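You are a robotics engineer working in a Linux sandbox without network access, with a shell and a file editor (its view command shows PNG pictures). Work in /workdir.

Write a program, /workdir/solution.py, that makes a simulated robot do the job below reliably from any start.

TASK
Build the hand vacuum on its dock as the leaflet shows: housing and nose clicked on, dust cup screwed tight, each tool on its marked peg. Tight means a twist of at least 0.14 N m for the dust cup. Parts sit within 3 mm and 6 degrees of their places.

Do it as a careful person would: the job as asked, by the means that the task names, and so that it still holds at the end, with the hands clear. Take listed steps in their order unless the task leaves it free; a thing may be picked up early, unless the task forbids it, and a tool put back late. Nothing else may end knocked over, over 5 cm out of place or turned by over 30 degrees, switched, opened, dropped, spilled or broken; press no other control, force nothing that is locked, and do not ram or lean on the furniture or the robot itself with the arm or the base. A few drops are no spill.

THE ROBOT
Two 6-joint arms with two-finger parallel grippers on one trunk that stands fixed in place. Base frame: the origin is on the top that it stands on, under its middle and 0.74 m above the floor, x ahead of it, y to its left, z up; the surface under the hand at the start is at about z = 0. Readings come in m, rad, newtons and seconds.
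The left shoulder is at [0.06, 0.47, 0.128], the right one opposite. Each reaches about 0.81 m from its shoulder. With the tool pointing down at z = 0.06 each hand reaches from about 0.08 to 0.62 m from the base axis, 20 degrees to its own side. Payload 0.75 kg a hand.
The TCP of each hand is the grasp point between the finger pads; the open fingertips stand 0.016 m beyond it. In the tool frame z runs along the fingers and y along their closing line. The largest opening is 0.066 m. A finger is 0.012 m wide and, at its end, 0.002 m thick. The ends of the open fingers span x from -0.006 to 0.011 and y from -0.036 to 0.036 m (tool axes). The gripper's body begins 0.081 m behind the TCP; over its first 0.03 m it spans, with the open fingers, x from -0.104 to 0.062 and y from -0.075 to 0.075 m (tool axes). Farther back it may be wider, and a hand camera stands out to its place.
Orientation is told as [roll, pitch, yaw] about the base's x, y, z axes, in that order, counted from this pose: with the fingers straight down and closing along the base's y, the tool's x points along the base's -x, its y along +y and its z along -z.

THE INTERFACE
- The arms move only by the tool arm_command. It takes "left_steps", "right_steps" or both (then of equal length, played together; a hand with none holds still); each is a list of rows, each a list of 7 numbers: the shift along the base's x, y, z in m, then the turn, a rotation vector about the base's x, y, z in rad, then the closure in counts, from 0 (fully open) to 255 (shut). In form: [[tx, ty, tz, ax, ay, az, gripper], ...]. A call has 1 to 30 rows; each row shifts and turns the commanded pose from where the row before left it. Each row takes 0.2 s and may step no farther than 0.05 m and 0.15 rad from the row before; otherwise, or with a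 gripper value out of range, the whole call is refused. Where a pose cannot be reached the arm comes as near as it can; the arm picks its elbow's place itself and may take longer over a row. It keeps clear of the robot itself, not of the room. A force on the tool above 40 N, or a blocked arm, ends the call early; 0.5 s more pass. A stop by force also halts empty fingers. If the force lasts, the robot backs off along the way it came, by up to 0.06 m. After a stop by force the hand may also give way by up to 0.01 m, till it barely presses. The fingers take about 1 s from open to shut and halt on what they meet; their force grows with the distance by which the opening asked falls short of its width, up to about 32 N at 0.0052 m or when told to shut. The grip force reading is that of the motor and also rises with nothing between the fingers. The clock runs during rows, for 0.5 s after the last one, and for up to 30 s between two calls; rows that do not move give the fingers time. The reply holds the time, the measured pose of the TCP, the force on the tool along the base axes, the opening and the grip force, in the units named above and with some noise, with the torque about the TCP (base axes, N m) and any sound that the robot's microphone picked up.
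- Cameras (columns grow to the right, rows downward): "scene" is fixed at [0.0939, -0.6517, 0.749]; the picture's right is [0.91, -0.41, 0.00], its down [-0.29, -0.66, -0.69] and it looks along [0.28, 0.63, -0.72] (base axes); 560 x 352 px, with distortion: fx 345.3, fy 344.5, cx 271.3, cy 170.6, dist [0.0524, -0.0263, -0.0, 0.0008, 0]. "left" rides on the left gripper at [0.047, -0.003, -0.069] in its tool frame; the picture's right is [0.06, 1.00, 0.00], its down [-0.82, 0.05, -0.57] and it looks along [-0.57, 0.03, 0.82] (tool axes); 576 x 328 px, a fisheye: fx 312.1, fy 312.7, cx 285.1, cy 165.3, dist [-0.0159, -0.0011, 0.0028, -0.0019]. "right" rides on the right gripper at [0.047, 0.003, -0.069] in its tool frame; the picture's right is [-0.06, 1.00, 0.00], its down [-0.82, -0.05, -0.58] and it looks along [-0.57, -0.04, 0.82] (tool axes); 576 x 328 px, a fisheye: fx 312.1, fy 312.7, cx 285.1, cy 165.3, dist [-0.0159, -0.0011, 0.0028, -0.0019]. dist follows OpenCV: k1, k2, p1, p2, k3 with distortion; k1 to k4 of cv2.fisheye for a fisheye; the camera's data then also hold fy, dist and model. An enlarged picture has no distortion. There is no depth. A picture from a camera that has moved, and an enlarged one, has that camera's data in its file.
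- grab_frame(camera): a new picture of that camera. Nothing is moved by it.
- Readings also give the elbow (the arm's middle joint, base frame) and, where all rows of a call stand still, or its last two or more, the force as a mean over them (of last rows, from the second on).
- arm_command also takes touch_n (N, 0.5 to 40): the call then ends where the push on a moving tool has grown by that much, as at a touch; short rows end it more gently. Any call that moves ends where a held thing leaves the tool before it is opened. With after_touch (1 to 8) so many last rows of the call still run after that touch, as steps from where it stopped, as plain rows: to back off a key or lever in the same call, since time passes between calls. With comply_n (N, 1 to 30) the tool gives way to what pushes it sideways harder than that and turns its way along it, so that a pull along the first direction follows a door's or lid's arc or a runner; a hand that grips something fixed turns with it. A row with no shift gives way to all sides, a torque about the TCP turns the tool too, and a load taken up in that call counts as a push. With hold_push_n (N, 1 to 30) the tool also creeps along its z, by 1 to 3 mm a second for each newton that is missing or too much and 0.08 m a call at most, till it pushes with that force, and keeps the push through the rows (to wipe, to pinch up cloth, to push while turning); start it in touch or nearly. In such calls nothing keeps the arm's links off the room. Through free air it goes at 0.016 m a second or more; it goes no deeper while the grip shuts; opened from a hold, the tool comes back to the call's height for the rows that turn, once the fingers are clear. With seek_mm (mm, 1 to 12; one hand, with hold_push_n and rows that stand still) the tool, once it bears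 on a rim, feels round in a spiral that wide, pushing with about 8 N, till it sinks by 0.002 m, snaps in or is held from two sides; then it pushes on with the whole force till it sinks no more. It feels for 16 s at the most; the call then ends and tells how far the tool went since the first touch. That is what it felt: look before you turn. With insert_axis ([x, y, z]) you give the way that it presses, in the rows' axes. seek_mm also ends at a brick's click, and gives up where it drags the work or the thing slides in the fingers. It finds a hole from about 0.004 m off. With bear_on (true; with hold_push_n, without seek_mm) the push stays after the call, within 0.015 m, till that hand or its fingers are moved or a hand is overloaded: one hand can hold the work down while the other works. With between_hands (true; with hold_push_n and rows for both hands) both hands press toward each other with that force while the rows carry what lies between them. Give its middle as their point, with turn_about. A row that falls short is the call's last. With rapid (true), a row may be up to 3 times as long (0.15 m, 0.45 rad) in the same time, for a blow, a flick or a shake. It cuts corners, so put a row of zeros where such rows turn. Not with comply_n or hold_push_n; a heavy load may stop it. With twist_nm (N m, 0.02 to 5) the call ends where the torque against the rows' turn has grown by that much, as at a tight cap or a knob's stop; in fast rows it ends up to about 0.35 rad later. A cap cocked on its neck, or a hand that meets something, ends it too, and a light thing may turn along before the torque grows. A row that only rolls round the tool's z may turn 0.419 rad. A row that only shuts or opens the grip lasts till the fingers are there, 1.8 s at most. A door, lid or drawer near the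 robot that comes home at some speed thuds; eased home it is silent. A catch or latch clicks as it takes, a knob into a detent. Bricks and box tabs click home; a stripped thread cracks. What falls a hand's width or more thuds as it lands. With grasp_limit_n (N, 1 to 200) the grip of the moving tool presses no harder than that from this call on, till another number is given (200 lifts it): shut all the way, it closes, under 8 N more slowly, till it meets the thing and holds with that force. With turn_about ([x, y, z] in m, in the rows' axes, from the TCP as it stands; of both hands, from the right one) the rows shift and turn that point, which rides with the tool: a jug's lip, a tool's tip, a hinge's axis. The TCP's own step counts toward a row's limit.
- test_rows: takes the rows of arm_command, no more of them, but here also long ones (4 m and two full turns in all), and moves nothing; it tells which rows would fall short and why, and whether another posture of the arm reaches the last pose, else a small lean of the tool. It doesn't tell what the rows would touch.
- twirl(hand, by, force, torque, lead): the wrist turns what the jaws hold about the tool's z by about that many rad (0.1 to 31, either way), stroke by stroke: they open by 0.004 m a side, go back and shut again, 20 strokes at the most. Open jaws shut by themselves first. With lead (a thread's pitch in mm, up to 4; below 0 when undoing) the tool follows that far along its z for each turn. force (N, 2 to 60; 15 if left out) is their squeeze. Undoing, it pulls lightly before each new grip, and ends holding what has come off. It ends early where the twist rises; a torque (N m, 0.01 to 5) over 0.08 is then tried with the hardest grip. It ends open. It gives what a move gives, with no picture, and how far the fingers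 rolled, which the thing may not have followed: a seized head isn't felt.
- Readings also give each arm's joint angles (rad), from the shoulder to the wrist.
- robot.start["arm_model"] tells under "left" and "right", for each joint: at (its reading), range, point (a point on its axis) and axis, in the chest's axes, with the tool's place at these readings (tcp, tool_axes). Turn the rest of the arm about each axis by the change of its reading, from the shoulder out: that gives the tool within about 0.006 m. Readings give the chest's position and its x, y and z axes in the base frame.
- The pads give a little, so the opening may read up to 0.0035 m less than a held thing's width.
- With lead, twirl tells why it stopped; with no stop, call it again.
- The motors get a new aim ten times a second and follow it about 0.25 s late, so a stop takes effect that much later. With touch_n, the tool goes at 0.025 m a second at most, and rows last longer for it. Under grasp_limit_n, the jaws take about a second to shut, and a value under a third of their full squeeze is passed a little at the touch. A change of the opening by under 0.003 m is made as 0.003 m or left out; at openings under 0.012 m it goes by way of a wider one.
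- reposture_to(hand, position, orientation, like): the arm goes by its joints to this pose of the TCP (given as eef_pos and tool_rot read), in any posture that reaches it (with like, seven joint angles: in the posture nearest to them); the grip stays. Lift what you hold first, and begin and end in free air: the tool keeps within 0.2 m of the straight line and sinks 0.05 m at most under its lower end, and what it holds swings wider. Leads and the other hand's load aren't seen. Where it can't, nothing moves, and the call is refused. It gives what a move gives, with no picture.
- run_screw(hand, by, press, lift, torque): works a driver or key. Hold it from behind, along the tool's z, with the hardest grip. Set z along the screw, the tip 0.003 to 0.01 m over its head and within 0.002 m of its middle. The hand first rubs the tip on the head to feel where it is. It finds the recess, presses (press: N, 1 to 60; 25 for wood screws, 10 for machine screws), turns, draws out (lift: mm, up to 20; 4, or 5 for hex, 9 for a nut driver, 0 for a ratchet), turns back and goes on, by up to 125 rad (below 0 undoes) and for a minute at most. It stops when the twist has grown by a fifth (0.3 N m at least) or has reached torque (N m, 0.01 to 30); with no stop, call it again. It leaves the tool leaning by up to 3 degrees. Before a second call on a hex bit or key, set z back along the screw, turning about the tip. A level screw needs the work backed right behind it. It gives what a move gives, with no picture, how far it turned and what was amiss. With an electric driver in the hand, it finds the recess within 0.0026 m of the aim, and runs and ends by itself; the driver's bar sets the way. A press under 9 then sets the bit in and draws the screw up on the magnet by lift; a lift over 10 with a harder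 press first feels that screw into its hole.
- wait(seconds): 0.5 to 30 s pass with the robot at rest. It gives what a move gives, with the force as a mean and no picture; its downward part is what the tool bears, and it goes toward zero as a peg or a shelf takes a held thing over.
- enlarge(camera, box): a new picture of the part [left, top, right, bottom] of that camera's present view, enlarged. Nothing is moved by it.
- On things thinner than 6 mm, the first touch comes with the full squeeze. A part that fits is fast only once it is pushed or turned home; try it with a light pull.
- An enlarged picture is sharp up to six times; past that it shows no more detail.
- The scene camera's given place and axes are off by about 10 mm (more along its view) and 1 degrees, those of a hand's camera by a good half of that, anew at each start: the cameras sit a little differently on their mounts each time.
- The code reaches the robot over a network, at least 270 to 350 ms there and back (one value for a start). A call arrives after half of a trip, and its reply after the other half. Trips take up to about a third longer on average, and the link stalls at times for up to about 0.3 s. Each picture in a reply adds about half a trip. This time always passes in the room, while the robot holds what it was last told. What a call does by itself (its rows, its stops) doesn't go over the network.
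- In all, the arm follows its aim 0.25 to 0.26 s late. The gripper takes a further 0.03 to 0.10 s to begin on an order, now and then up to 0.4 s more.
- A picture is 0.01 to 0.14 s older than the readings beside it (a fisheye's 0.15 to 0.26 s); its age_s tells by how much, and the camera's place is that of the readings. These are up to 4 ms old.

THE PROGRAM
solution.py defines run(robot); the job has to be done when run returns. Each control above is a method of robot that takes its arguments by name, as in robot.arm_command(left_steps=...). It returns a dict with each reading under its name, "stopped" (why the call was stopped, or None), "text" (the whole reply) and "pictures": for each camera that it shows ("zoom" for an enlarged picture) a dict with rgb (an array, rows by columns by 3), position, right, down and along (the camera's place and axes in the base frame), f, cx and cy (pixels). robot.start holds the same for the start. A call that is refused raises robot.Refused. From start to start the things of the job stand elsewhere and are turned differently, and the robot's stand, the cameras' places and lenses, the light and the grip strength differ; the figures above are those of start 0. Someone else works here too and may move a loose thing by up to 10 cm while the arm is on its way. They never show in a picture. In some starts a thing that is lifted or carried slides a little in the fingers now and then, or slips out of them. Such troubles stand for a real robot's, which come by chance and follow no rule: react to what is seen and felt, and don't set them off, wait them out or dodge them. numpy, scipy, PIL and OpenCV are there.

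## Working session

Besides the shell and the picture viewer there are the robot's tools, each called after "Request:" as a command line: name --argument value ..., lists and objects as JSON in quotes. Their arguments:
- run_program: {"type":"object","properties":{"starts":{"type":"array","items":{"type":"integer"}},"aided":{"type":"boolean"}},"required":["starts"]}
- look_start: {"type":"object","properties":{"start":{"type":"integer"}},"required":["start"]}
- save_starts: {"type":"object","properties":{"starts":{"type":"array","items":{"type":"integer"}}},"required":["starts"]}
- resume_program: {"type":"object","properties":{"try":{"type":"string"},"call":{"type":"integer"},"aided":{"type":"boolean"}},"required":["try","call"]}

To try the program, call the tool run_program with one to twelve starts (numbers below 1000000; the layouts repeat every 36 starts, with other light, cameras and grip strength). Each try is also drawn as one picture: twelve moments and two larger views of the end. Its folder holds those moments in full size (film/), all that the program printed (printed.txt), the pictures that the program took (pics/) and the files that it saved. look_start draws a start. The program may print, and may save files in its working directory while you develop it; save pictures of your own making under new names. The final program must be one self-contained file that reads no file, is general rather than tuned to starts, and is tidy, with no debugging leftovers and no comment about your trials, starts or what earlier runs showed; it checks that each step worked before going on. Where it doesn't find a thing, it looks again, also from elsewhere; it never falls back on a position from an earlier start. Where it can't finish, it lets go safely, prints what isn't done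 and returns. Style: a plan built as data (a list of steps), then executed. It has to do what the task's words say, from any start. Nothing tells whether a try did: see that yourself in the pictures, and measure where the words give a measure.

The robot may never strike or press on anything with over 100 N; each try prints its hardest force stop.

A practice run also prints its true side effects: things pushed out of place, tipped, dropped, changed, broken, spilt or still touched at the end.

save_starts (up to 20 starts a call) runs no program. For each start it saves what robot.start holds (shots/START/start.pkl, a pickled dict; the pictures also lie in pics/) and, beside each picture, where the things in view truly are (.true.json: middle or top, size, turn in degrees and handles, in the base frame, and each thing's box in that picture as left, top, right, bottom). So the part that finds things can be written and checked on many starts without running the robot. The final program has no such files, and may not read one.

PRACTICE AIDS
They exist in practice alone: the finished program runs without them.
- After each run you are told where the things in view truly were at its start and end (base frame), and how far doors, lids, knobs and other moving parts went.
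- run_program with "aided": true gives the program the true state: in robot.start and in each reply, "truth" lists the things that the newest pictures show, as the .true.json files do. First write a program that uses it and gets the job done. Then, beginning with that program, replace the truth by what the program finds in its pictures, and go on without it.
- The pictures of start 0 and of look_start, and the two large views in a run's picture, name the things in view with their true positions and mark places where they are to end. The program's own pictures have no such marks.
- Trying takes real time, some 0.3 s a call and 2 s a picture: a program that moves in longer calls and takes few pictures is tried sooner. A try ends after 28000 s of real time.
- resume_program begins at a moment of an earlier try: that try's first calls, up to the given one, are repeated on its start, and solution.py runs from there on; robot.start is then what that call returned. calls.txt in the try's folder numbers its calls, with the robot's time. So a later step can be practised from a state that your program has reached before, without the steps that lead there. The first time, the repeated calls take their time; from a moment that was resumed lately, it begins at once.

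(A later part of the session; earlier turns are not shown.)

View /workdir/tmp/a.png

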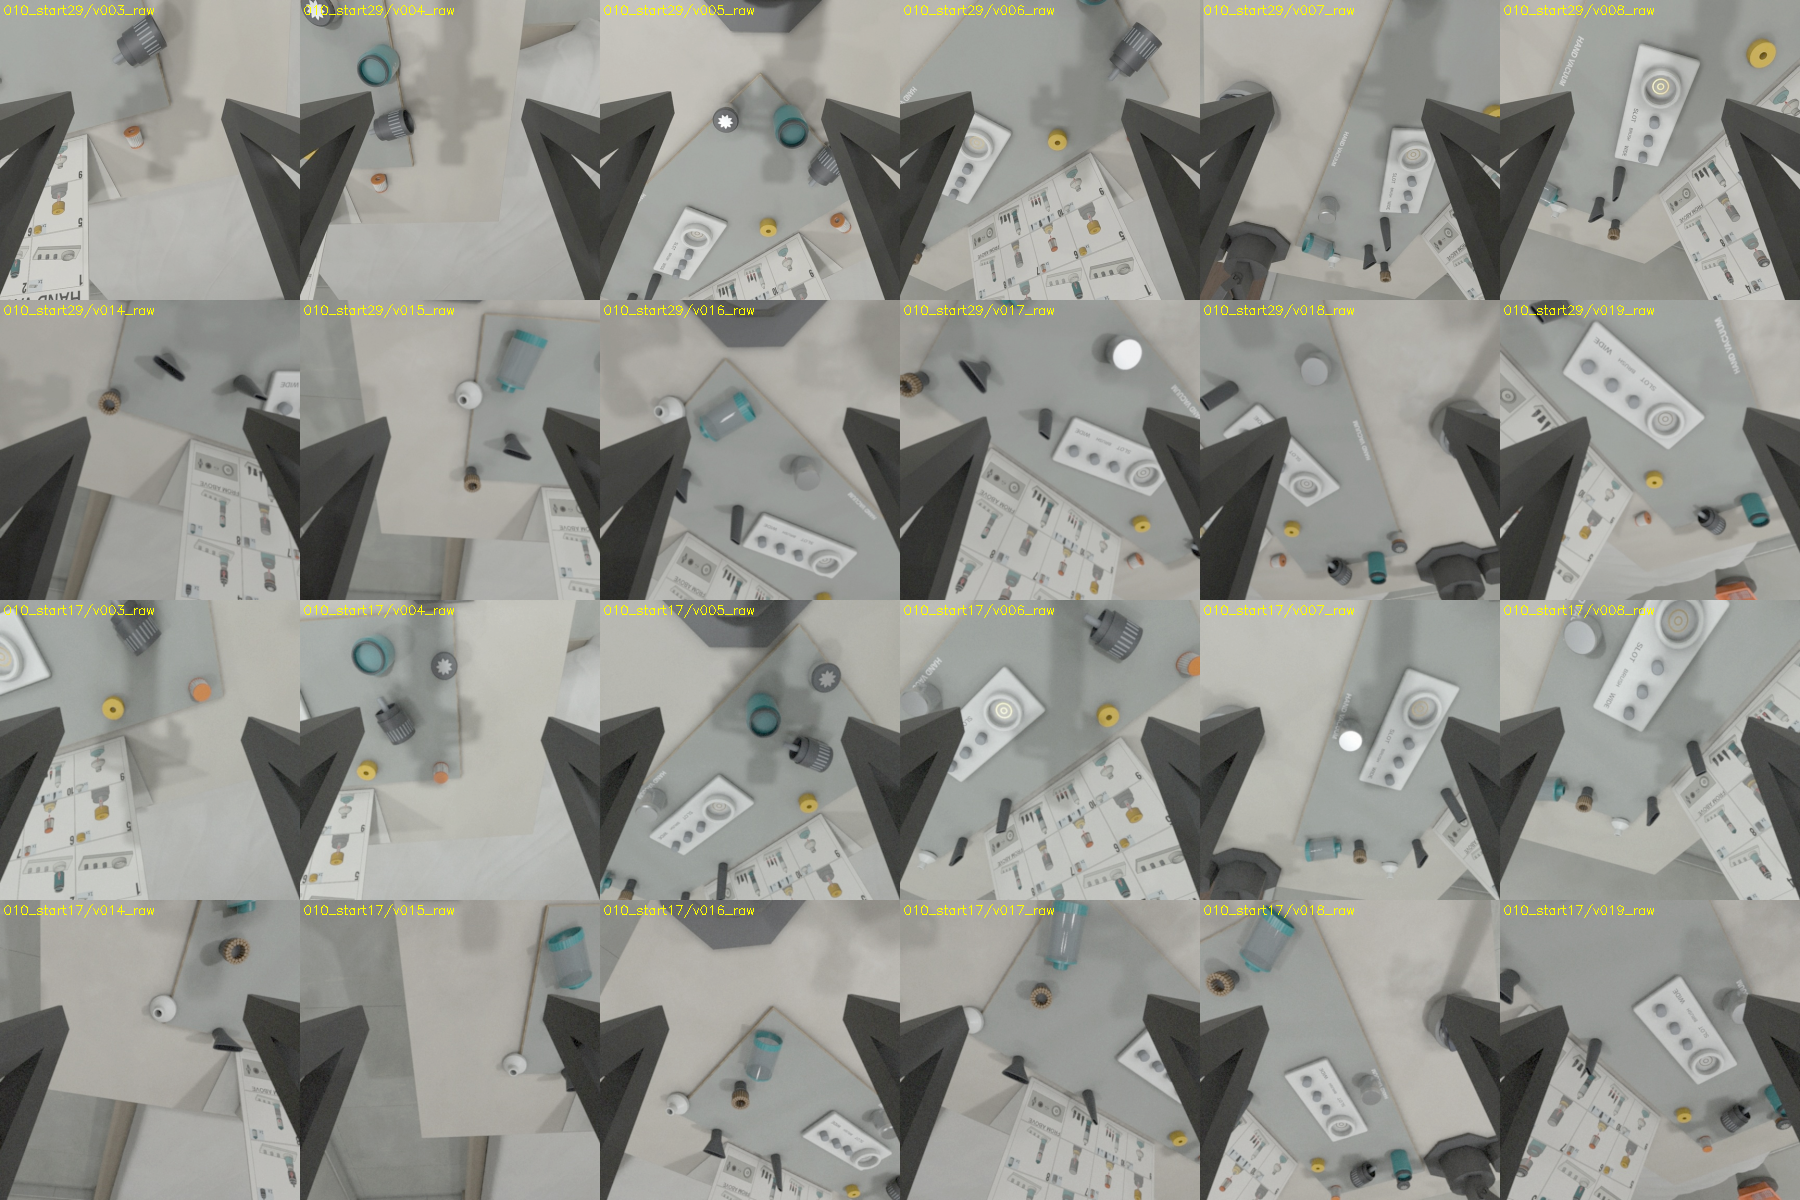

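```bash
cd /workdir && ls && ls src dev && wc -l src/*.py dev/*.py
```

```text
dev
pics
runs
shots
solution.py
src
start0
tmp
dev:
__pycache__
build.py
calib_fit.py
calib_model.py
core.py
data.py
dockfit.py
exp_survey.py
fingfit.py
fit_prof.py
fric.py
hooks.py
init_poses.py
lib.py
mont.py
prof0.py
prof1.py
vis.py

src:
a_geometry.py
b_shapes.py
c_vision.py
d_arm.py
e_cell.py
f_calibration.py
   166 src/a_geometry.py
   214 src/b_shapes.py
   168 src/c_vision.py
   176 src/d_arm.py
   138 src/e_cell.py
    85 src/f_calibration.py
    10 dev/build.py
    13 dev/calib_fit.py
    34 dev/calib_model.py
   948 dev/core.py
    13 dev/data.py
    31 dev/dockfit.py
    38 dev/exp_survey.py
    58 dev/fingfit.py
    29 dev/fit_prof.py
    23 dev/fric.py
    30 dev/hooks.py
    23 dev/init_poses.py
    98 dev/lib.py
    15 dev/mont.py
    14 dev/prof0.py
    17 dev/prof1.py
   144 dev/vis.py
  2485 total
```

```bash
cd /workdir && cat src/a_geometry.py src/b_shapes.py
```

```text
"""Builds the hand vacuum on its dock.

The hand cameras calibrate the arms on the dock and find the parts by fitting their
shapes to the edges in the pictures. PLAN lists the leaflet's steps. Each part is
taken (and set down again where no grip suits both ends), lined up over its place
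under the eyes of both hands, put on, and looked at before the next step begins.
Lengths are in metres, except in the tables of shapes, which are in millimetres.
"""
import itertools
from dataclasses import dataclass

import cv2
import numpy as np
from scipy.optimize import least_squares
from scipy.spatial import ConvexHull
from scipy.spatial.distance import cdist
from scipy.spatial.transform import Rotation
from hooks import log, keep, dev  #DEV

cv2.setNumThreads(1)
MM, DEG = 1e-3, np.pi / 180
UP = np.array([0.0, 0.0, 1.0])
RANDOM = np.random.default_rng(0)


class Trouble(Exception):
    """A move or a look did not go as it should."""


# ---------------------------------------------------------------- geometry

def norm(v):
    return np.sqrt(np.square(v).sum(-1))


def unit(v):
    return np.asarray(v) / (norm(v)[..., None] + 1e-12)


def wrap(angle, period=2 * np.pi):
    return (angle + period / 2) % period - period / 2


def grid(*axes):
    return np.array(list(itertools.product(*axes)), float)


def turn(vector):
    return Rotation.from_rotvec(vector).as_matrix()


def turn_of(axes):
    return Rotation.from_matrix(axes).as_rotvec()


def about(axis, angle):
    """Rotations about the coordinate axis 0, 1 or 2."""
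    i, j = (axis + 1) % 3, (axis + 2) % 3
    R = np.zeros(np.shape(angle) + (3, 3))
    R[..., axis, axis] = 1
    R[..., i, i] = R[..., j, j] = np.cos(angle)
    R[..., j, i] = np.sin(angle)
    R[..., i, j] = -R[..., j, i]
    return R


def pose(position=(0, 0, 0), axes=np.eye(3)):
    T = np.zeros(np.broadcast_shapes(np.shape(position)[:-1], axes.shape[:-2]) + (4, 4))
    T[..., :3, :3], T[..., :3, 3], T[..., 3, 3] = axes, position, 1
    return T


def invert(T):
    return np.linalg.inv(T)


def carry(T, points):
    """Points of the frame T, told in the frame above it."""
    origin = T[..., :3, 3] if np.ndim(points) == 1 else T[..., None, :3, 3]
    return points @ np.swapaxes(T[..., :3, :3], -1, -2) + origin


def local(T, points):
    return (points - T[:3, 3]) @ T[:3, :3]


def shifted(T, shift):
    return pose(T[..., :3, 3] + shift, T[..., :3, :3])


def nudged(T, step, pivot):
    """T turned by step[3:] about the pivot and shifted by step[:3]."""
    R = turn(step[3:])
    return pose(pivot + step[:3] + R @ (T[:3, 3] - pivot), R @ T[:3, :3])


def gap(goal, now, point=np.zeros(3)):
    """Shift of the point and turn that lead from one pose to the other."""
    return np.r_[carry(goal, point) - carry(now, point), turn_of(goal[:3, :3] @ now[:3, :3].T)]


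def pointing(heading, tilt):
    """Axes of a tool that points along the heading, tilted up from straight down."""
    return about(2, heading) @ about(1, np.pi - tilt)


def lean(T):
    return np.arccos(np.clip(T[..., 2, 2], -1, 1))


def yaw(T):
    return np.arctan2(T[..., 1, 0], T[..., 0, 0])


# ---------------------------------------------------------------- kinematics

LOWEST = np.array([-3.0, -1.7, 0.15, -2.95, 0.25, -2.95])
HIGHEST = np.array([3.0, 1.17, 3.0, 2.95, 2.1, 2.95])
UPPER_ARM, FOREARM, HAND = np.array([0.06, 0.0, 0.3]), 0.3, 0.2


def shoulder(side):
    return np.array([0.06, 0.47 * side, 0.128])


def links(side, q):
    """Tool pose, elbow, wrist and joint axes. Side is 1 for the left arm, -1 for the right."""
    waist = about(2, -side * q[..., 0])
    elbow = shoulder(side) + waist @ about(1, q[..., 1]) @ UPPER_ARM
    forearm = waist @ about(1, q[..., 1] + q[..., 2]) @ about(2, -side * q[..., 3])
    wrist = elbow + FOREARM * forearm[..., 2]
    tool = forearm @ about(1, q[..., 4]) @ about(2, -side * q[..., 5])
    axes = np.stack([-side * waist[..., 2], waist[..., 1], waist[..., 1],
                     -side * forearm[..., 2], forearm[..., 1], -side * tool[..., 2]], -2)
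    return pose(wrist + HAND * tool[..., 2], tool), elbow, wrist, axes


def forward(side, q):
    return links(side, q)[0]


def jacobian(side, q, point=np.zeros(3)):
    tool, elbow, wrist, axes = links(side, q)
    pivots = np.array([shoulder(side)] * 2 + [elbow] * 2 + [wrist] * 2)
    return np.c_[np.cross(axes, carry(tool, point) - pivots), axes].T


def inverse(side, T):
    """Joint angles for tool poses, NaN where a pose is out of reach."""
    d = T[..., :3, 3] - HAND * T[..., :3, 2] - shoulder(side)
    upper, crank = norm(UPPER_ARM), np.arctan2(UPPER_ARM[0], UPPER_ARM[2])
    cosine = (norm(d) ** 2 - upper ** 2 - FOREARM ** 2) / (2 * upper * FOREARM)
    bend = np.arccos(np.clip(cosine, -1, 1))
    waist = np.arctan2(d[..., 1], d[..., 0])
    lift = (np.arctan2(norm(d[..., :2]), d[..., 2]) - crank
            - np.arctan2(FOREARM * np.sin(bend), upper + FOREARM * cosine))
    M = about(1, -(lift + bend + crank)) @ about(2, -waist) @ T[..., :3, :3]
    q = np.stack([-side * waist, lift, bend + crank,
                  -side * np.arctan2(M[..., 1, 2], M[..., 0, 2]), lean(M),
                  -side * np.arctan2(M[..., 2, 1], -M[..., 2, 0])], -1)
    reached = (abs(cosine) < 0.975) & (q > LOWEST).all(-1) & (q < HIGHEST).all(-1)
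    return np.where(reached[..., None], q, np.nan)


def reachable(q):
    return np.isfinite(q[..., 0])


# ---------------------------------------------------------------- shapes
# A shape tells, in its own frame, which edges an eye sees (as points and tangents),
# which points it hides from an eye, and how far points are from it.

class Shape:
    def bound(self, corners):
        self.corners = corners
        self.middle = (corners.min(0) + corners.max(0)) / 2
        self.radius = norm(corners - self.middle).max()


def along_lines(lines, step):
    points, tangents = [np.zeros((0, 3))], [np.zeros((0, 3))]
    for a, b in lines:
        count = max(1, int(norm(b - a) / step + 0.5))
        points.append(a + np.outer((np.arange(count) + 0.5) / count, b - a))
        tangents.append(np.tile(unit(b - a), (count, 1)))
    return np.vstack(points), np.vstack(tangents)


class Turned(Shape):
    """A body of revolution from rings (radius, height[, stretch along y]) round its section."""

    def __init__(self, rings):
        self.rings = np.array([(*ring, 0)[:3] for ring in rings], float) * MM
        r, z, stretch = self.rings.T
        self.height, self.round = z.max(), not stretch.any()
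        order = np.argsort(z)
        self.stretch = z[order], np.maximum.accumulate(stretch[order])
        section = np.zeros((int(self.height * 1e4) + 22, int(r.max() * 1e4) + 12), np.uint8)
        outline = np.c_[np.where(r > 0, r, -MM), z + MM] * 1e4
        cv2.fillPoly(section, [outline.round().astype(np.int32)], 1)
        self.solid = cv2.erode(section, np.ones((4, 4), np.uint8)) > 0
        filled = np.maximum.accumulate(section[:, ::-1], 1)[::5, ::-5]
        free = 1 - np.pad(filled, ((140, 140), (0, 140)))
        self.distances = (cv2.distanceTransform(free, cv2.DIST_L2, 5)
                          - cv2.distanceTransform(1 - free, cv2.DIST_L2, 5)) * 0.5 * MM
        self.bound(np.vstack([self.ring(k, np.arange(12) * np.pi / 6) for k in range(len(r))]))

    def ring(self, k, angle):
        r, z, stretch = self.rings[k % len(self.rings)]
        sine = np.sin(angle)
        return np.stack([r * np.cos(angle), r * sine + stretch * np.sign(sine), z + 0 * angle], -1)

    def radial(self, x, y, z):
        return np.hypot(x, y if self.round else np.maximum(abs(y) - np.interp(z, *self.stretch), 0))

    def distance(self, points):
        x, y, z = np.moveaxis(points, -1, 0)
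        rows, columns = self.distances.shape
        return self.distances[np.clip(z * 2e3 + 142.5, 0, rows - 1).astype(int),
                              np.minimum(self.radial(x, y, z) * 2e3, columns - 1).astype(int)]

    def hides(self, points, eye):
        ray, offset = unit(eye - points), self.middle - points
        ahead = (offset * ray).sum(1)
        half = np.sqrt(np.maximum(ahead ** 2 - norm(offset) ** 2 + self.radius ** 2, 0))
        hidden = (half > 0) & (ahead + half > 0)
        near, far = np.maximum(ahead - half, 0.3 * MM)[hidden], (ahead + half)[hidden]
        t = (near[:, None] + np.outer(far - near, np.linspace(0, 1, 90) ** 1.3)).astype(np.float32)
        points, ray = points[hidden].astype(np.float32), ray[hidden].astype(np.float32)
        x, y, z = (points[:, k, None] + t * ray[:, k, None] for k in range(3))
        rows, columns = self.solid.shape
        hidden[hidden] = self.solid[np.clip(z * 1e4 + 10.5, 0, rows - 1).astype(int), np.minimum(
            self.radial(x, y, z) * 1e4 + 0.5, columns - 1).astype(int)].any(1)
        return hidden

    def edges(self, eye, step):
        points, tangents, lines = [], [], []
        around = np.linspace(0, 2 * np.pi, 181)
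        for k, (r, z, stretch) in enumerate(self.rings):
            if r == 0:
                continue
            count = 2 * max(4, int(np.pi * r / step))
            angle = (np.arange(count) + 0.5) * 2 * np.pi / count
            points.append(self.ring(k, angle))
            tangents.append(np.c_[-np.sin(angle), np.cos(angle), 0 * angle])
            if stretch > step:
                lines += [np.array([(x, -stretch, z), (x, stretch, z)]) for x in (r, -r)]
            rise = self.rings[(k + 1) % len(self.rings)] - self.rings[k]
            if rise[1] > 0.5 * MM and r + rise[0] > 0:
                level = self.rings[k] + rise * (eye[2] - z) / rise[1]
                facing = (eye[0] * np.cos(around) + eye[1] * np.sin(around)
                          - level[0] - level[2] * abs(np.sin(around)))
                for j in np.flatnonzero(facing[:-1] * facing[1:] < 0):
                    limb = around[j] + around[1] * facing[j] / (facing[j] - facing[j + 1])
                    lines.append((self.ring(k, limb), self.ring(k + 1, limb)))
        straight = along_lines(lines, step)
        points, tangents = np.vstack(points + [straight[0]]), np.vstack(tangents + [straight[1]])
        seen = ~self.hides(points, eye)
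        return points[seen], tangents[seen]


class Hull(Shape):
    """A convex body round some corners, with the straight edges that show on it."""

    def __init__(self, corners, lines=()):
        self.bound(np.array(corners, float) * MM)
        self.planes = np.unique(ConvexHull(self.corners).equations.round(6), axis=0)
        self.lines = np.array(lines, float) * MM

    def distance(self, points):
        return (points @ self.planes[:, :3].T + self.planes[:, 3]).max(-1)

    def hides(self, points, eye):
        out = points @ self.planes[:, :3].T + self.planes[:, 3] + 0.5 * MM
        slope = (eye - points) @ self.planes[:, :3].T + 1e-12
        enter = np.where(slope < 0, -out / slope, 0).max(1, initial=0)
        return enter < np.where(slope > 0, -out / slope, 1).min(1, initial=1)

    def edges(self, eye, step):
        return along_lines(self.lines, step)


class Slab(Hull):
    """A box whose edges are rounded."""

    def __init__(self, length, width, bottom, top, rounding):
        super().__init__(grid((-length / 2, length / 2), (-width / 2, width / 2), (bottom, top)))
        self.rounding = rounding * MM
        self.core = self.corners.max(0) - self.middle - self.rounding

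    def hides(self, points, eye):
        return super().hides(points + UP * self.rounding, eye)

    def edges(self, eye, step):
        lines = []
        for k, a, b, way in itertools.product(range(3), *[(1, -1)] * 3):
            run, signs = np.eye(3)[k], np.roll([0, a, b], k)
            centre = self.middle + self.core * signs
            sight = (eye - centre) * (1 - run)
            sine = min(1, self.rounding / norm(sight))
            normal = sine * unit(sight) + way * np.sqrt(1 - sine ** 2) * np.cross(run, unit(sight))
            if (normal * signs).min() >= 0 and normal[2] > -0.5:
                lines.append(centre + self.rounding * normal + np.outer((-1, 1), run * self.core))
        return along_lines(lines, step)


class Group(Shape):
    """Shapes that belong together, each with its pose."""

    def __init__(self, members):
        self.members = members
        self.bound(np.vstack([carry(T, shape.corners) for shape, T in members]))

    def distance(self, points):
        return np.min([shape.distance(local(T, points)) for shape, T in self.members], 0)

    def hides(self, points, eye, but=None):
        hidden = np.zeros(len(points), bool)
        for k, (shape, T) in enumerate(self.members):
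            if k != but:
                hidden |= shape.hides(local(T, points), local(T, eye))
        return hidden

    def edges(self, eye, step):
        points, tangents = [], []
        for k, (shape, T) in enumerate(self.members):
            own, runs = shape.edges(local(T, eye), step)
            seen = ~self.hides(carry(T, own), eye, but=k)
            points.append(carry(T, own[seen]))
            tangents.append(runs[seen] @ T[:3, :3].T)
        return np.vstack(points), np.vstack(tangents)


@dataclass(eq=False)
class Thing:
    name: str
    shape: Shape
    pose: np.ndarray

    @property
    def centre(self):
        return carry(self.pose, self.shape.middle)

    def at(self, where):
        return Thing(self.name, self.shape, where)


# The gripper, in the tool frame. A finger's y counts from its inner face.
FINGER_LEVELS = [(16, -2, 10, 0, 2), (8, -5, 11, 0.5, 5), (0, -8, 12, 1, 9), (-10, -11, 14, 2, 13),
                 (-21, -15, 17, 3, 18), (-33, -20, 23, 4, 23), (-45, -24, 30, 5, 27),
                 (-58, -28, 28, 6, 29), (-76, -20, 20, 6, 29)]  # z, range of x, range of y
FINGER_POINTS = np.vstack([grid((x0, (x0 + x1) / 2, x1), (y0, y1), (z,))
                           for z, x0, x1, y0, y1 in FINGER_LEVELS])
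FINGER = Hull(FINGER_POINTS, [[(8.7, 0, 15.1), (-0.4, -0.2, 14.7)],
                              [(-1.5, 0, 13.8), (-14.2, 3.6, -20.6)],
                              [(8.7, 1.8, 14.7), (15.6, 17.5, -20.3)]])
PALM = Group([(Hull(grid(*box)), pose()) for box in (
    [(-22, 25), (-77, 77), (-102, -77)], [(-42, 25), (-35, 35), (-230, -102)],
    [(-115, -42), (-25, 25), (-145, -100)])])
PALM_BALLS = np.vstack([grid((-8, 12), np.linspace(-64, 64, 7), (-90,), (16,)),
                        [(50, 0, -87, 17), (-88, 0, -122, 31), (-55, 0, -128, 20),
                         (-10, 0, -128, 40), (0, 0, -168, 42), (0, 0, -205, 42)]]) * MM
WIDEST = 66 * MM


def fingers(opening):
    return Group([(FINGER, pose((0, way * opening / 2, 0), np.diag([1.0, way, 1.0])))
                  for way in (1, -1)])


# The dock: its origin is on the board, its x runs from the socket to the pegs.
SOCKET_AT = np.array([-65, 0, 16]) * MM
PEGS_AT = np.array([(2.15, 8, 16), (47.15, 8, 16), (92.15, 8, 16)]) * MM
SOCKET = Turned([(0, -2), (33, -0.1), (33, 16), (31, 18), (27.6, 18), (25.6, 16), (25.6, 0),
                 (14, 0), (12, 0), (6, 0), (4, 0), (0, 0)])
PEG = Turned([(0, -0.1), (9.5, -0.1), (9.5, 16), (7.5, 18), (0, 18)])
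DOCK = Group([(Slab(240, 100, 1.5, 15.9, 4.85), pose()), (SOCKET, pose(SOCKET_AT))]
             + [(PEG, pose(place)) for place in PEGS_AT])
BOARD_TOP = 12 * MM
BOARD = Slab(780, 320, 0, 12, 0.5)
```

```bash
cd /workdir && cat src/c_vision.py src/d_arm.py
```

```text
# ---------------------------------------------------------------- pictures

class View:
    """An enlarged picture of a hand camera, with the pose that it was taken from."""

    def __init__(self, picture, arm):
        self.rgb, self.focal = picture['rgb'], picture['f']
        self.centre = np.array([picture['cx'], picture['cy']])
        self.size = np.array(self.rgb.shape[1::-1])
        self.arm, self.readings, self.pose = arm, arm.readings, arm.pose @ arm.mount
        self.blockers = [hand.outline() for hand in arm.cell.arms]
        self.fields = {}

    @property
    def eye(self):
        return self.pose[:3, 3]

    def project(self, points):
        v = local(self.pose, points)
        return self.centre + self.focal * v[..., :2] / np.maximum(v[..., 2:], MM)

    def on_level(self, pixels, z):
        rays = np.c_[(pixels - self.centre) / self.focal, np.ones(len(pixels))] @ self.pose[:3, :3].T
        return self.eye + rays * (z - self.eye[2]) / np.minimum(rays[:, 2:], -1e-3)

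    def shows(self, points, others=()):
        pixels = self.project(points)
        seen = ((pixels > 3) & (pixels < self.size - 4)).all(1)
        for thing in (*self.blockers, *others):
            rays, offset = unit(points - self.eye), thing.centre - self.eye
            test = seen & (norm(offset - rays * (rays @ offset)[:, None]) < thing.shape.radius)
            if test.any():
                seen[test] = ~thing.shape.hides(local(thing.pose, points[test]),
                                                local(thing.pose, self.eye))
        return seen

    def field(self, blur=None):
        """Edge directions as doubled-angle vectors: raw, or saturated and blurred."""
        if not self.fields:
            image = cv2.GaussianBlur(np.log(self.rgb.astype(np.float32) + 25), (0, 0), 1.0)
            gx, gy = (cv2.Sobel(image, -1, *order, scale=1 / 8) for order in ((1, 0), (0, 1)))
            total = np.ones((1, 3), np.float32)
            raw = cv2.GaussianBlur(np.dstack([cv2.transform(gx * gx - gy * gy, total),
                                              cv2.transform(2 * gx * gy, total)]), (0, 0), 0.7)
            power = np.hypot(raw[..., 0], raw[..., 1])
            self.grain = float(2.5 * np.sqrt(np.median(power[::4, ::4])) + 0.004)
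            self.fields = {None: raw, 0: raw / (power + self.grain ** 2)[..., None]}
        if blur not in self.fields:
            self.fields[blur] = cv2.GaussianBlur(self.fields[0], (0, 0), blur) * (1 + blur / 3)
        return self.fields[blur]

    def trace(self, thing, others=(), spacing=5):
        """The thing's visible edges: points, pixels, normals in the picture, and weights."""
        pixel = norm(thing.centre - self.eye) / self.focal
        points, tangents = thing.shape.edges(local(thing.pose, self.eye), spacing * pixel)
        points, tangents = carry(thing.pose, points), tangents @ thing.pose[:3, :3].T
        seen = self.shows(points, [other for other in others if other.name != thing.name])
        points, tangents = points[seen], tangents[seen]
        pixels = self.project(points)
        runs = (self.project(points + 0.1 * pixel * tangents) - pixels) * 10
        return points, pixels, unit(runs[:, ::-1] * (-1, 1)), np.minimum(norm(runs), 1)

    def match(self, pixels, normals, reach):
        """Offset and strength of the best edge across each pixel."""
        offsets = np.arange(-reach - 1, reach + 1.01, 0.5)
        raw = sample(self.field(), pixels[:, None] + offsets[:, None] * normals[:, None])
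        across = np.sqrt(np.maximum((raw * doubled(normals)[:, None]).sum(2), 0))
        across = cv2.GaussianBlur(across, (5, 1), 1.0)
        aligned = np.minimum(across / (np.sqrt(norm(raw)) + 1e-9), 1) ** 6
        before, here, after = across[:, :-2], across[:, 1:-1], across[:, 2:]
        strength = ((here > before) & (here >= after)) * aligned[:, 1:-1] / (
            1 + (self.grain / (here + 1e-9)) ** 2)
        best = np.arange(len(pixels)), np.argmax(
            strength * np.exp(-0.5 * (offsets[1:-1] / (0.6 * reach)) ** 2), 1)
        bend = np.minimum(before[best] - 2 * here[best] + after[best], -1e-9)
        fine = np.clip(0.25 * (before[best] - after[best]) / bend, -0.25, 0.25)
        return offsets[1:-1][best[1]] + fine, strength[best]

    def gradient(self, points, normals):
        """How far each point's pixel goes along its normal for a shift of the point."""
        v = local(self.pose, points)
        return (self.focal / v[:, 2:] * np.c_[normals, -(normals * v[:, :2]).sum(1) / v[:, 2]]
                @ self.pose[:3, :3].T)


def sample(image, pixels):
    flat = pixels.reshape(-1, pixels.shape[-2], 2).astype(np.float32)
    return cv2.remap(image, flat, None, cv2.INTER_LINEAR).reshape(*pixels.shape[:-1], -1)


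def doubled(normals):
    x, y = normals[..., 0], normals[..., 1]
    return np.stack([x * x - y * y, 2 * x * y], -1).astype(np.float32)


def spread(across, up, tilt, spin):
    """How unsure a pose is, in millimetres and degrees."""
    return np.array([across * MM, across * MM, up * MM, tilt * DEG, tilt * DEG, spin * DEG]) + 1e-7


def search(view, thing, unsure, others=(), tries=1200, rounds=4):
    """Moves the thing to where its edges meet the picture's best, by sampling ever closer."""
    root = np.diag(unsure)
    lens = np.c_[np.diag([view.focal] * 3)[:, :2], np.r_[view.centre, 1]] @ view.pose[:3, :3].T
    for _ in range(rounds):
        points, _, normals, weights = view.trace(thing, others, spacing=10)
        if len(points) < 8:
            return
        centre = thing.centre
        width = view.focal / norm(centre - view.eye) * norm(root[:2]).max()
        blur = next((b for b in (8, 4, 2, 1) if b <= width / 3), 0)
        steps = RANDOM.standard_normal((tries, 6)) @ root.T
        steps[0] = 0
        maps = np.dstack([lens @ turn(steps[:, 3:]), (centre - view.eye + steps[:, :3]) @ lens.T])
        arms = np.c_[points - centre, np.ones(len(points))].T.astype(np.float32)
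        x, y, z = (maps[:, k].astype(np.float32) @ arms for k in range(3))
        found, wanted = cv2.remap(view.field(blur), x / z, y / z, cv2.INTER_LINEAR), doubled(normals)
        agree = np.maximum(found[..., 0] * wanted[:, 0] + found[..., 1] * wanted[:, 1], 0)
        best = steps[np.argsort(-(agree * np.sqrt(agree)) @ weights.astype(np.float32))[:25]]
        thing.pose = nudged(thing.pose, best[:1 if blur > 2 else 3].mean(0), centre)
        root = np.linalg.cholesky(0.5 * np.cov(best.T) + 0.12 * root @ root.T)


def fit(views, things, unsure, others=(), reaches=(6, 4, 3, 2, 1.5), priors=None):
    """Moves the things, and all views but the first, till the edges meet.

    Returns how well each thing's edges are met (0 to 1) in each view.
    """
    sigma = np.concatenate(list(unsure) + [spread(0, 0, 0, 0)]
                           + [spread(1.5, 1.5, 0.3, 0.3)] * (len(views) - 1))
    priors = [*(priors or [thing.pose for thing in things]), *(view.pose for view in views)]
    scores = np.zeros((len(things), len(views)))
    for reach in reaches:
        pivots = [thing.centre for thing in things] + [view.eye for view in views]
        blocks = {}
        for (k, thing), (i, view) in itertools.product(enumerate(things), enumerate(views)):
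            points, pixels, normals, weights = view.trace(thing, [*things, *others])
            if len(points) >= 8:
                slope, rows = view.gradient(points, normals), np.zeros((len(points), len(sigma)))
                for index, way in ((k, 1), (len(things) + i, -1)):
                    rows[:, 6 * index:6 * index + 6] = way * np.c_[
                        slope, np.cross(points - pivots[index], slope)]
                blocks[k, i] = (rows, *view.match(pixels, normals, reach), weights)
        if not blocks:
            break
        rows, offsets, strengths, weights = map(np.concatenate, zip(*blocks.values()))
        pull = np.concatenate([gap(prior, item.pose, local(item.pose, pivot)) for prior, item, pivot
                               in zip(priors, [*things, *views], pivots)])
        step = np.zeros(len(sigma))
        for _ in range(3):
            trust = 0.5 * weights * strengths / (1 + ((offsets - rows @ step) / (0.4 * reach)) ** 2)
            step = np.linalg.solve(rows.T @ (trust[:, None] * rows) + np.diag(sigma ** -2),
                                   rows.T @ (trust * offsets) + pull / sigma ** 2)
        for item, own, pivot in zip([*things, *views], step.reshape(-1, 6), pivots):
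            item.pose = nudged(item.pose, own, pivot)
        for key, (rows, offsets, strengths, weights) in blocks.items():
            met = strengths * np.exp(-0.5 * ((offsets - rows @ step) / 0.9) ** 2)
            scores[key] = met @ weights / (weights.sum() + 5)
    return scores


def locate(view, thing, unsure, others=()):
    """Finds a thing near where it is thought to be; returns how well its edges are met."""
    prior = thing.pose
    search(view, thing, unsure, others)
    return fit([view], [thing], [unsure], others, priors=[prior])[0, 0]


# ---------------------------------------------------------------- an arm

STIFFNESS = np.array([100.0, 228, 187, 102, 131, 33])  # N m per rad
FRICTION = np.array([4.3, 10, 8, 1.2, 1.3, 5]) * 1e-3  # rad that a joint trails its aim
LEVERS = np.array([0.55, 0.55, 0.45, 0.25, 0.25, 0.12])  # m that the hand sweeps per rad
TOOL_DOWN = np.diag([-1.0, 1, -1])
FRAME = np.array([576, 328])


class Arm:
    def __init__(self, cell, name):
        self.cell, self.name, self.side = cell, name, 1 if name == 'left' else -1
        picture = cell.robot.start['pictures'][name]
        self.lens = {key: picture[key] for key in ('f', 'cx', 'cy')}
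        axes = turn(turn_of(np.c_[picture['right'], picture['down'], picture['along']]))
        self.offsets = np.zeros(6)
        self.mount = self.given_mount = invert(self.pose) @ pose(picture['position'], axes)
        self.aim, self.aim_known = self.readings, False
        self.way, self.trim = np.zeros(6), np.zeros(6)
        self.closure, self.load, self.grasp = 0, None, None

    @property
    def readings(self):
        return np.delete(self.cell.state[self.name + '_joint angles'], 2)

    @property
    def joints(self):
        return self.readings + self.offsets

    @property
    def pose(self):
        return forward(self.side, self.joints)

    @property
    def opening(self):
        return self.cell.state[self.name + '_grip_width']

    @property
    def wrench(self):
        state = self.cell.state
        return np.r_[state.get(self.name + '_mean force', state[self.name + '_contact_force']),
                     state[self.name + '_moment']]

    @property
    def other(self):
        return next(arm for arm in self.cell.arms if arm is not self)

    def outline(self):
        shape = Group([(fingers(self.opening), pose()), (PALM, pose())])
        return Thing(self.name, shape, self.pose)

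    def balls(self, q, opening, cargo=np.zeros((0, 3))):
        """Centres and radii of balls that cover the fingers, the cargo and the arm."""
        tool, elbow, wrist, _ = links(self.side, q)
        finger = FINGER_POINTS * MM + (0, opening / 2, 0)
        hand = np.vstack([finger, finger * (1, -1, 1), cargo, PALM_BALLS[:, :3]])
        part = np.linspace(0.2, 1, 5)[:, None]
        limbs = [a[..., None, :] + part * (b - a)[..., None, :]
                 for a, b in ((wrist, elbow), (elbow, shoulder(self.side)))]
        radii = np.r_[np.zeros(len(hand) - len(PALM_BALLS)), PALM_BALLS[:, 3], [0.042] * 10]
        return np.concatenate([carry(tool, hand)] + limbs, -2), radii

    def sag(self, q):
        """How far each joint's aim must lead to bear the arm's weight."""
        return -jacobian(self.side, q)[2] * np.array([0, -0.04, -0.025, -0.058, -0.035, 0])

    def aim_for(self, q):
        return q - self.offsets + self.sag(q) + self.way * FRICTION + self.trim

    def send(self, aims, hold=2, **options):
        """Leads the motors through these joint angles."""
        rows = []
        for aim in aims:
            step = gap(forward(self.side, aim), forward(self.side, self.aim))
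            count = int(max(norm(step[:3]) / 0.049, norm(step[3:]) / 0.149)) + 1
            rows += [[*(step / count).tolist(), self.closure]] * count
            self.aim = aim
        rows += [[0, 0, 0, 0, 0, 0, self.closure]] * hold
        for first in range(0, len(rows), 30):
            steps = {self.name + '_steps': rows[first:first + 30]}
            stopped = self.cell.call('arm_command', **steps, **options)['stopped']
            if stopped:
                self.aim, self.aim_known = self.readings, False
                self.way = np.zeros(6)
                raise Trouble(f'the {self.name} arm was stopped: {stopped}')

    def follow(self, route, speed=0.2, hold=2):
        """Moves smoothly through joint angles, at up to this many metres a second."""
        route = np.vstack([self.joints, route])
        route = np.vstack([route[:1]] + [np.linspace(a, b, int(abs(b - a).max() / 0.05) + 2)[1:]
                                         for a, b in zip(route, route[1:])])
        tool = forward(self.side, route)
        turns = turn_of(tool[1:, :3, :3] @ tool[:-1, :3, :3].transpose(0, 2, 1))
        lengths = np.r_[0, np.cumsum(1e-9 + np.max([
            norm(np.diff(tool[:, :3, 3], axis=0)), 0.32 * norm(turns),
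            0.25 * abs(np.diff(route, axis=0)).max(1)], 0))]
        count = int(lengths[-1] / (0.2 * speed) + 2)
        pace = np.minimum(np.minimum(np.arange(count) + 1, np.arange(count, 0, -1)), 2)
        marks = np.cumsum(pace) / pace.sum() * lengths[-1]
        if lengths[-1] > 0.06:
            self.trim = np.zeros(6)
        aims, last = [], route[0]
        for mark in marks:
            q = np.array([np.interp(mark, lengths, column) for column in route.T])
            moves = abs(q - last) > 1e-3
            self.way, last = np.where(moves, np.sign(q - last), self.way), np.where(moves, q, last)
            aims.append(self.aim_for(q))
        self.send(aims, hold)

    def line(self, goal, start=None):
        """Joint angles along the straight way to a pose."""
        start = self.pose if start is None else start
        step = gap(goal, start)
        count = int(max(norm(step[:3]) / 0.01, norm(step[3:]) / 0.06)) + 1
        return inverse(self.side, np.array([nudged(start, step * k / count, start[:3, 3])
                                            for k in range(1, count + 1)]))

    def slide(self, goal, speed=0.08, hold=2):
        route = self.line(goal)
        if not reachable(route).all():
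            raise Trouble(f'the {self.name} arm does not reach')
        self.follow(route, speed, hold)

    def settle(self, goal, point=np.zeros(3), within=(0.4, 1.0, 0.7), rounds=4):
        """Brings a point of the tool onto its goal, within (mm across, mm up, degrees).

        The big joints stick, so the wrist makes up for what little they are off.
        """
        weights = 1 / spread(*within, 2 * within[2])
        for _ in range(rounds):
            q = self.joints
            error = gap(goal, forward(self.side, q), point) * weights
            log('     settle', (error / weights * np.repeat([1e3, 1 / DEG], 3)).round(1))  #DEV
            if abs(error).max() < 1:
                break
            slopes = jacobian(self.side, q, point) * weights[:, None]
            free = abs(np.linalg.solve(slopes, error)) > (2.5e-3, 2.5e-3, 2.5e-3, 0, 0, 8e-3)
            step = np.zeros(6)
            step[free] = np.linalg.lstsq(slopes[:, free], error, rcond=None)[0]
            moves = abs(step) > 0.7e-3
            onward = moves & (np.sign(step) == self.way)
            self.way = np.where(moves, np.sign(step), self.way)
            aim = np.where(onward, self.aim + step, self.aim_for(q + step))
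            self.trim += np.where(onward, aim - self.aim_for(q + step), 0)
            self.send([np.where(moves, aim, self.aim)])

    def reset_aim(self):
        """Tells the robot the whole commanded pose, which rows only shift. Needs free air."""
        aim = self.aim_for(self.joints)
        T = forward(self.side, aim)
        angles = Rotation.from_matrix(T[:3, :3] @ TOOL_DOWN).as_euler('xyz')
        try:
            self.cell.call('reposture_to', hand=self.name, position=T[:3, 3].tolist(),
                           orientation=angles.tolist(), like=np.insert(aim, 2, 0).tolist())
            self.aim, self.aim_known = aim, True
        except self.cell.robot.Refused:
            self.aim_known = False

    def jaws(self, opening, force=200):
        self.closure = int(np.clip((WIDEST - opening) / WIDEST * 255, 0, 255))
        self.send([], hold=1, grasp_limit_n=force)

    def picture(self, point=None, half=None):
        """An enlarged picture that spans so far round a point, or the middle of the view."""
        middle, size = np.array([self.lens['cx'], FRAME[1] / 2]), FRAME[1] / 2
        if point is not None:
            v = local(self.pose @ self.mount, point)
            angle = np.arctan2(norm(v[:2]), v[2])
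            size = np.clip(self.lens['f'] * np.arctan2(half, norm(v)), 30, 190)
            middle = (self.lens['cx'], self.lens['cy']) + self.lens['f'] * angle * unit(v[:2])
        halves = np.minimum(size, FRAME / 2)
        middle = np.clip(middle, halves, FRAME - halves)
        box = np.r_[middle - halves, middle + halves].tolist()
        return View(self.cell.call('enlarge', camera=self.name, box=box)['pictures']['zoom'], self)
```

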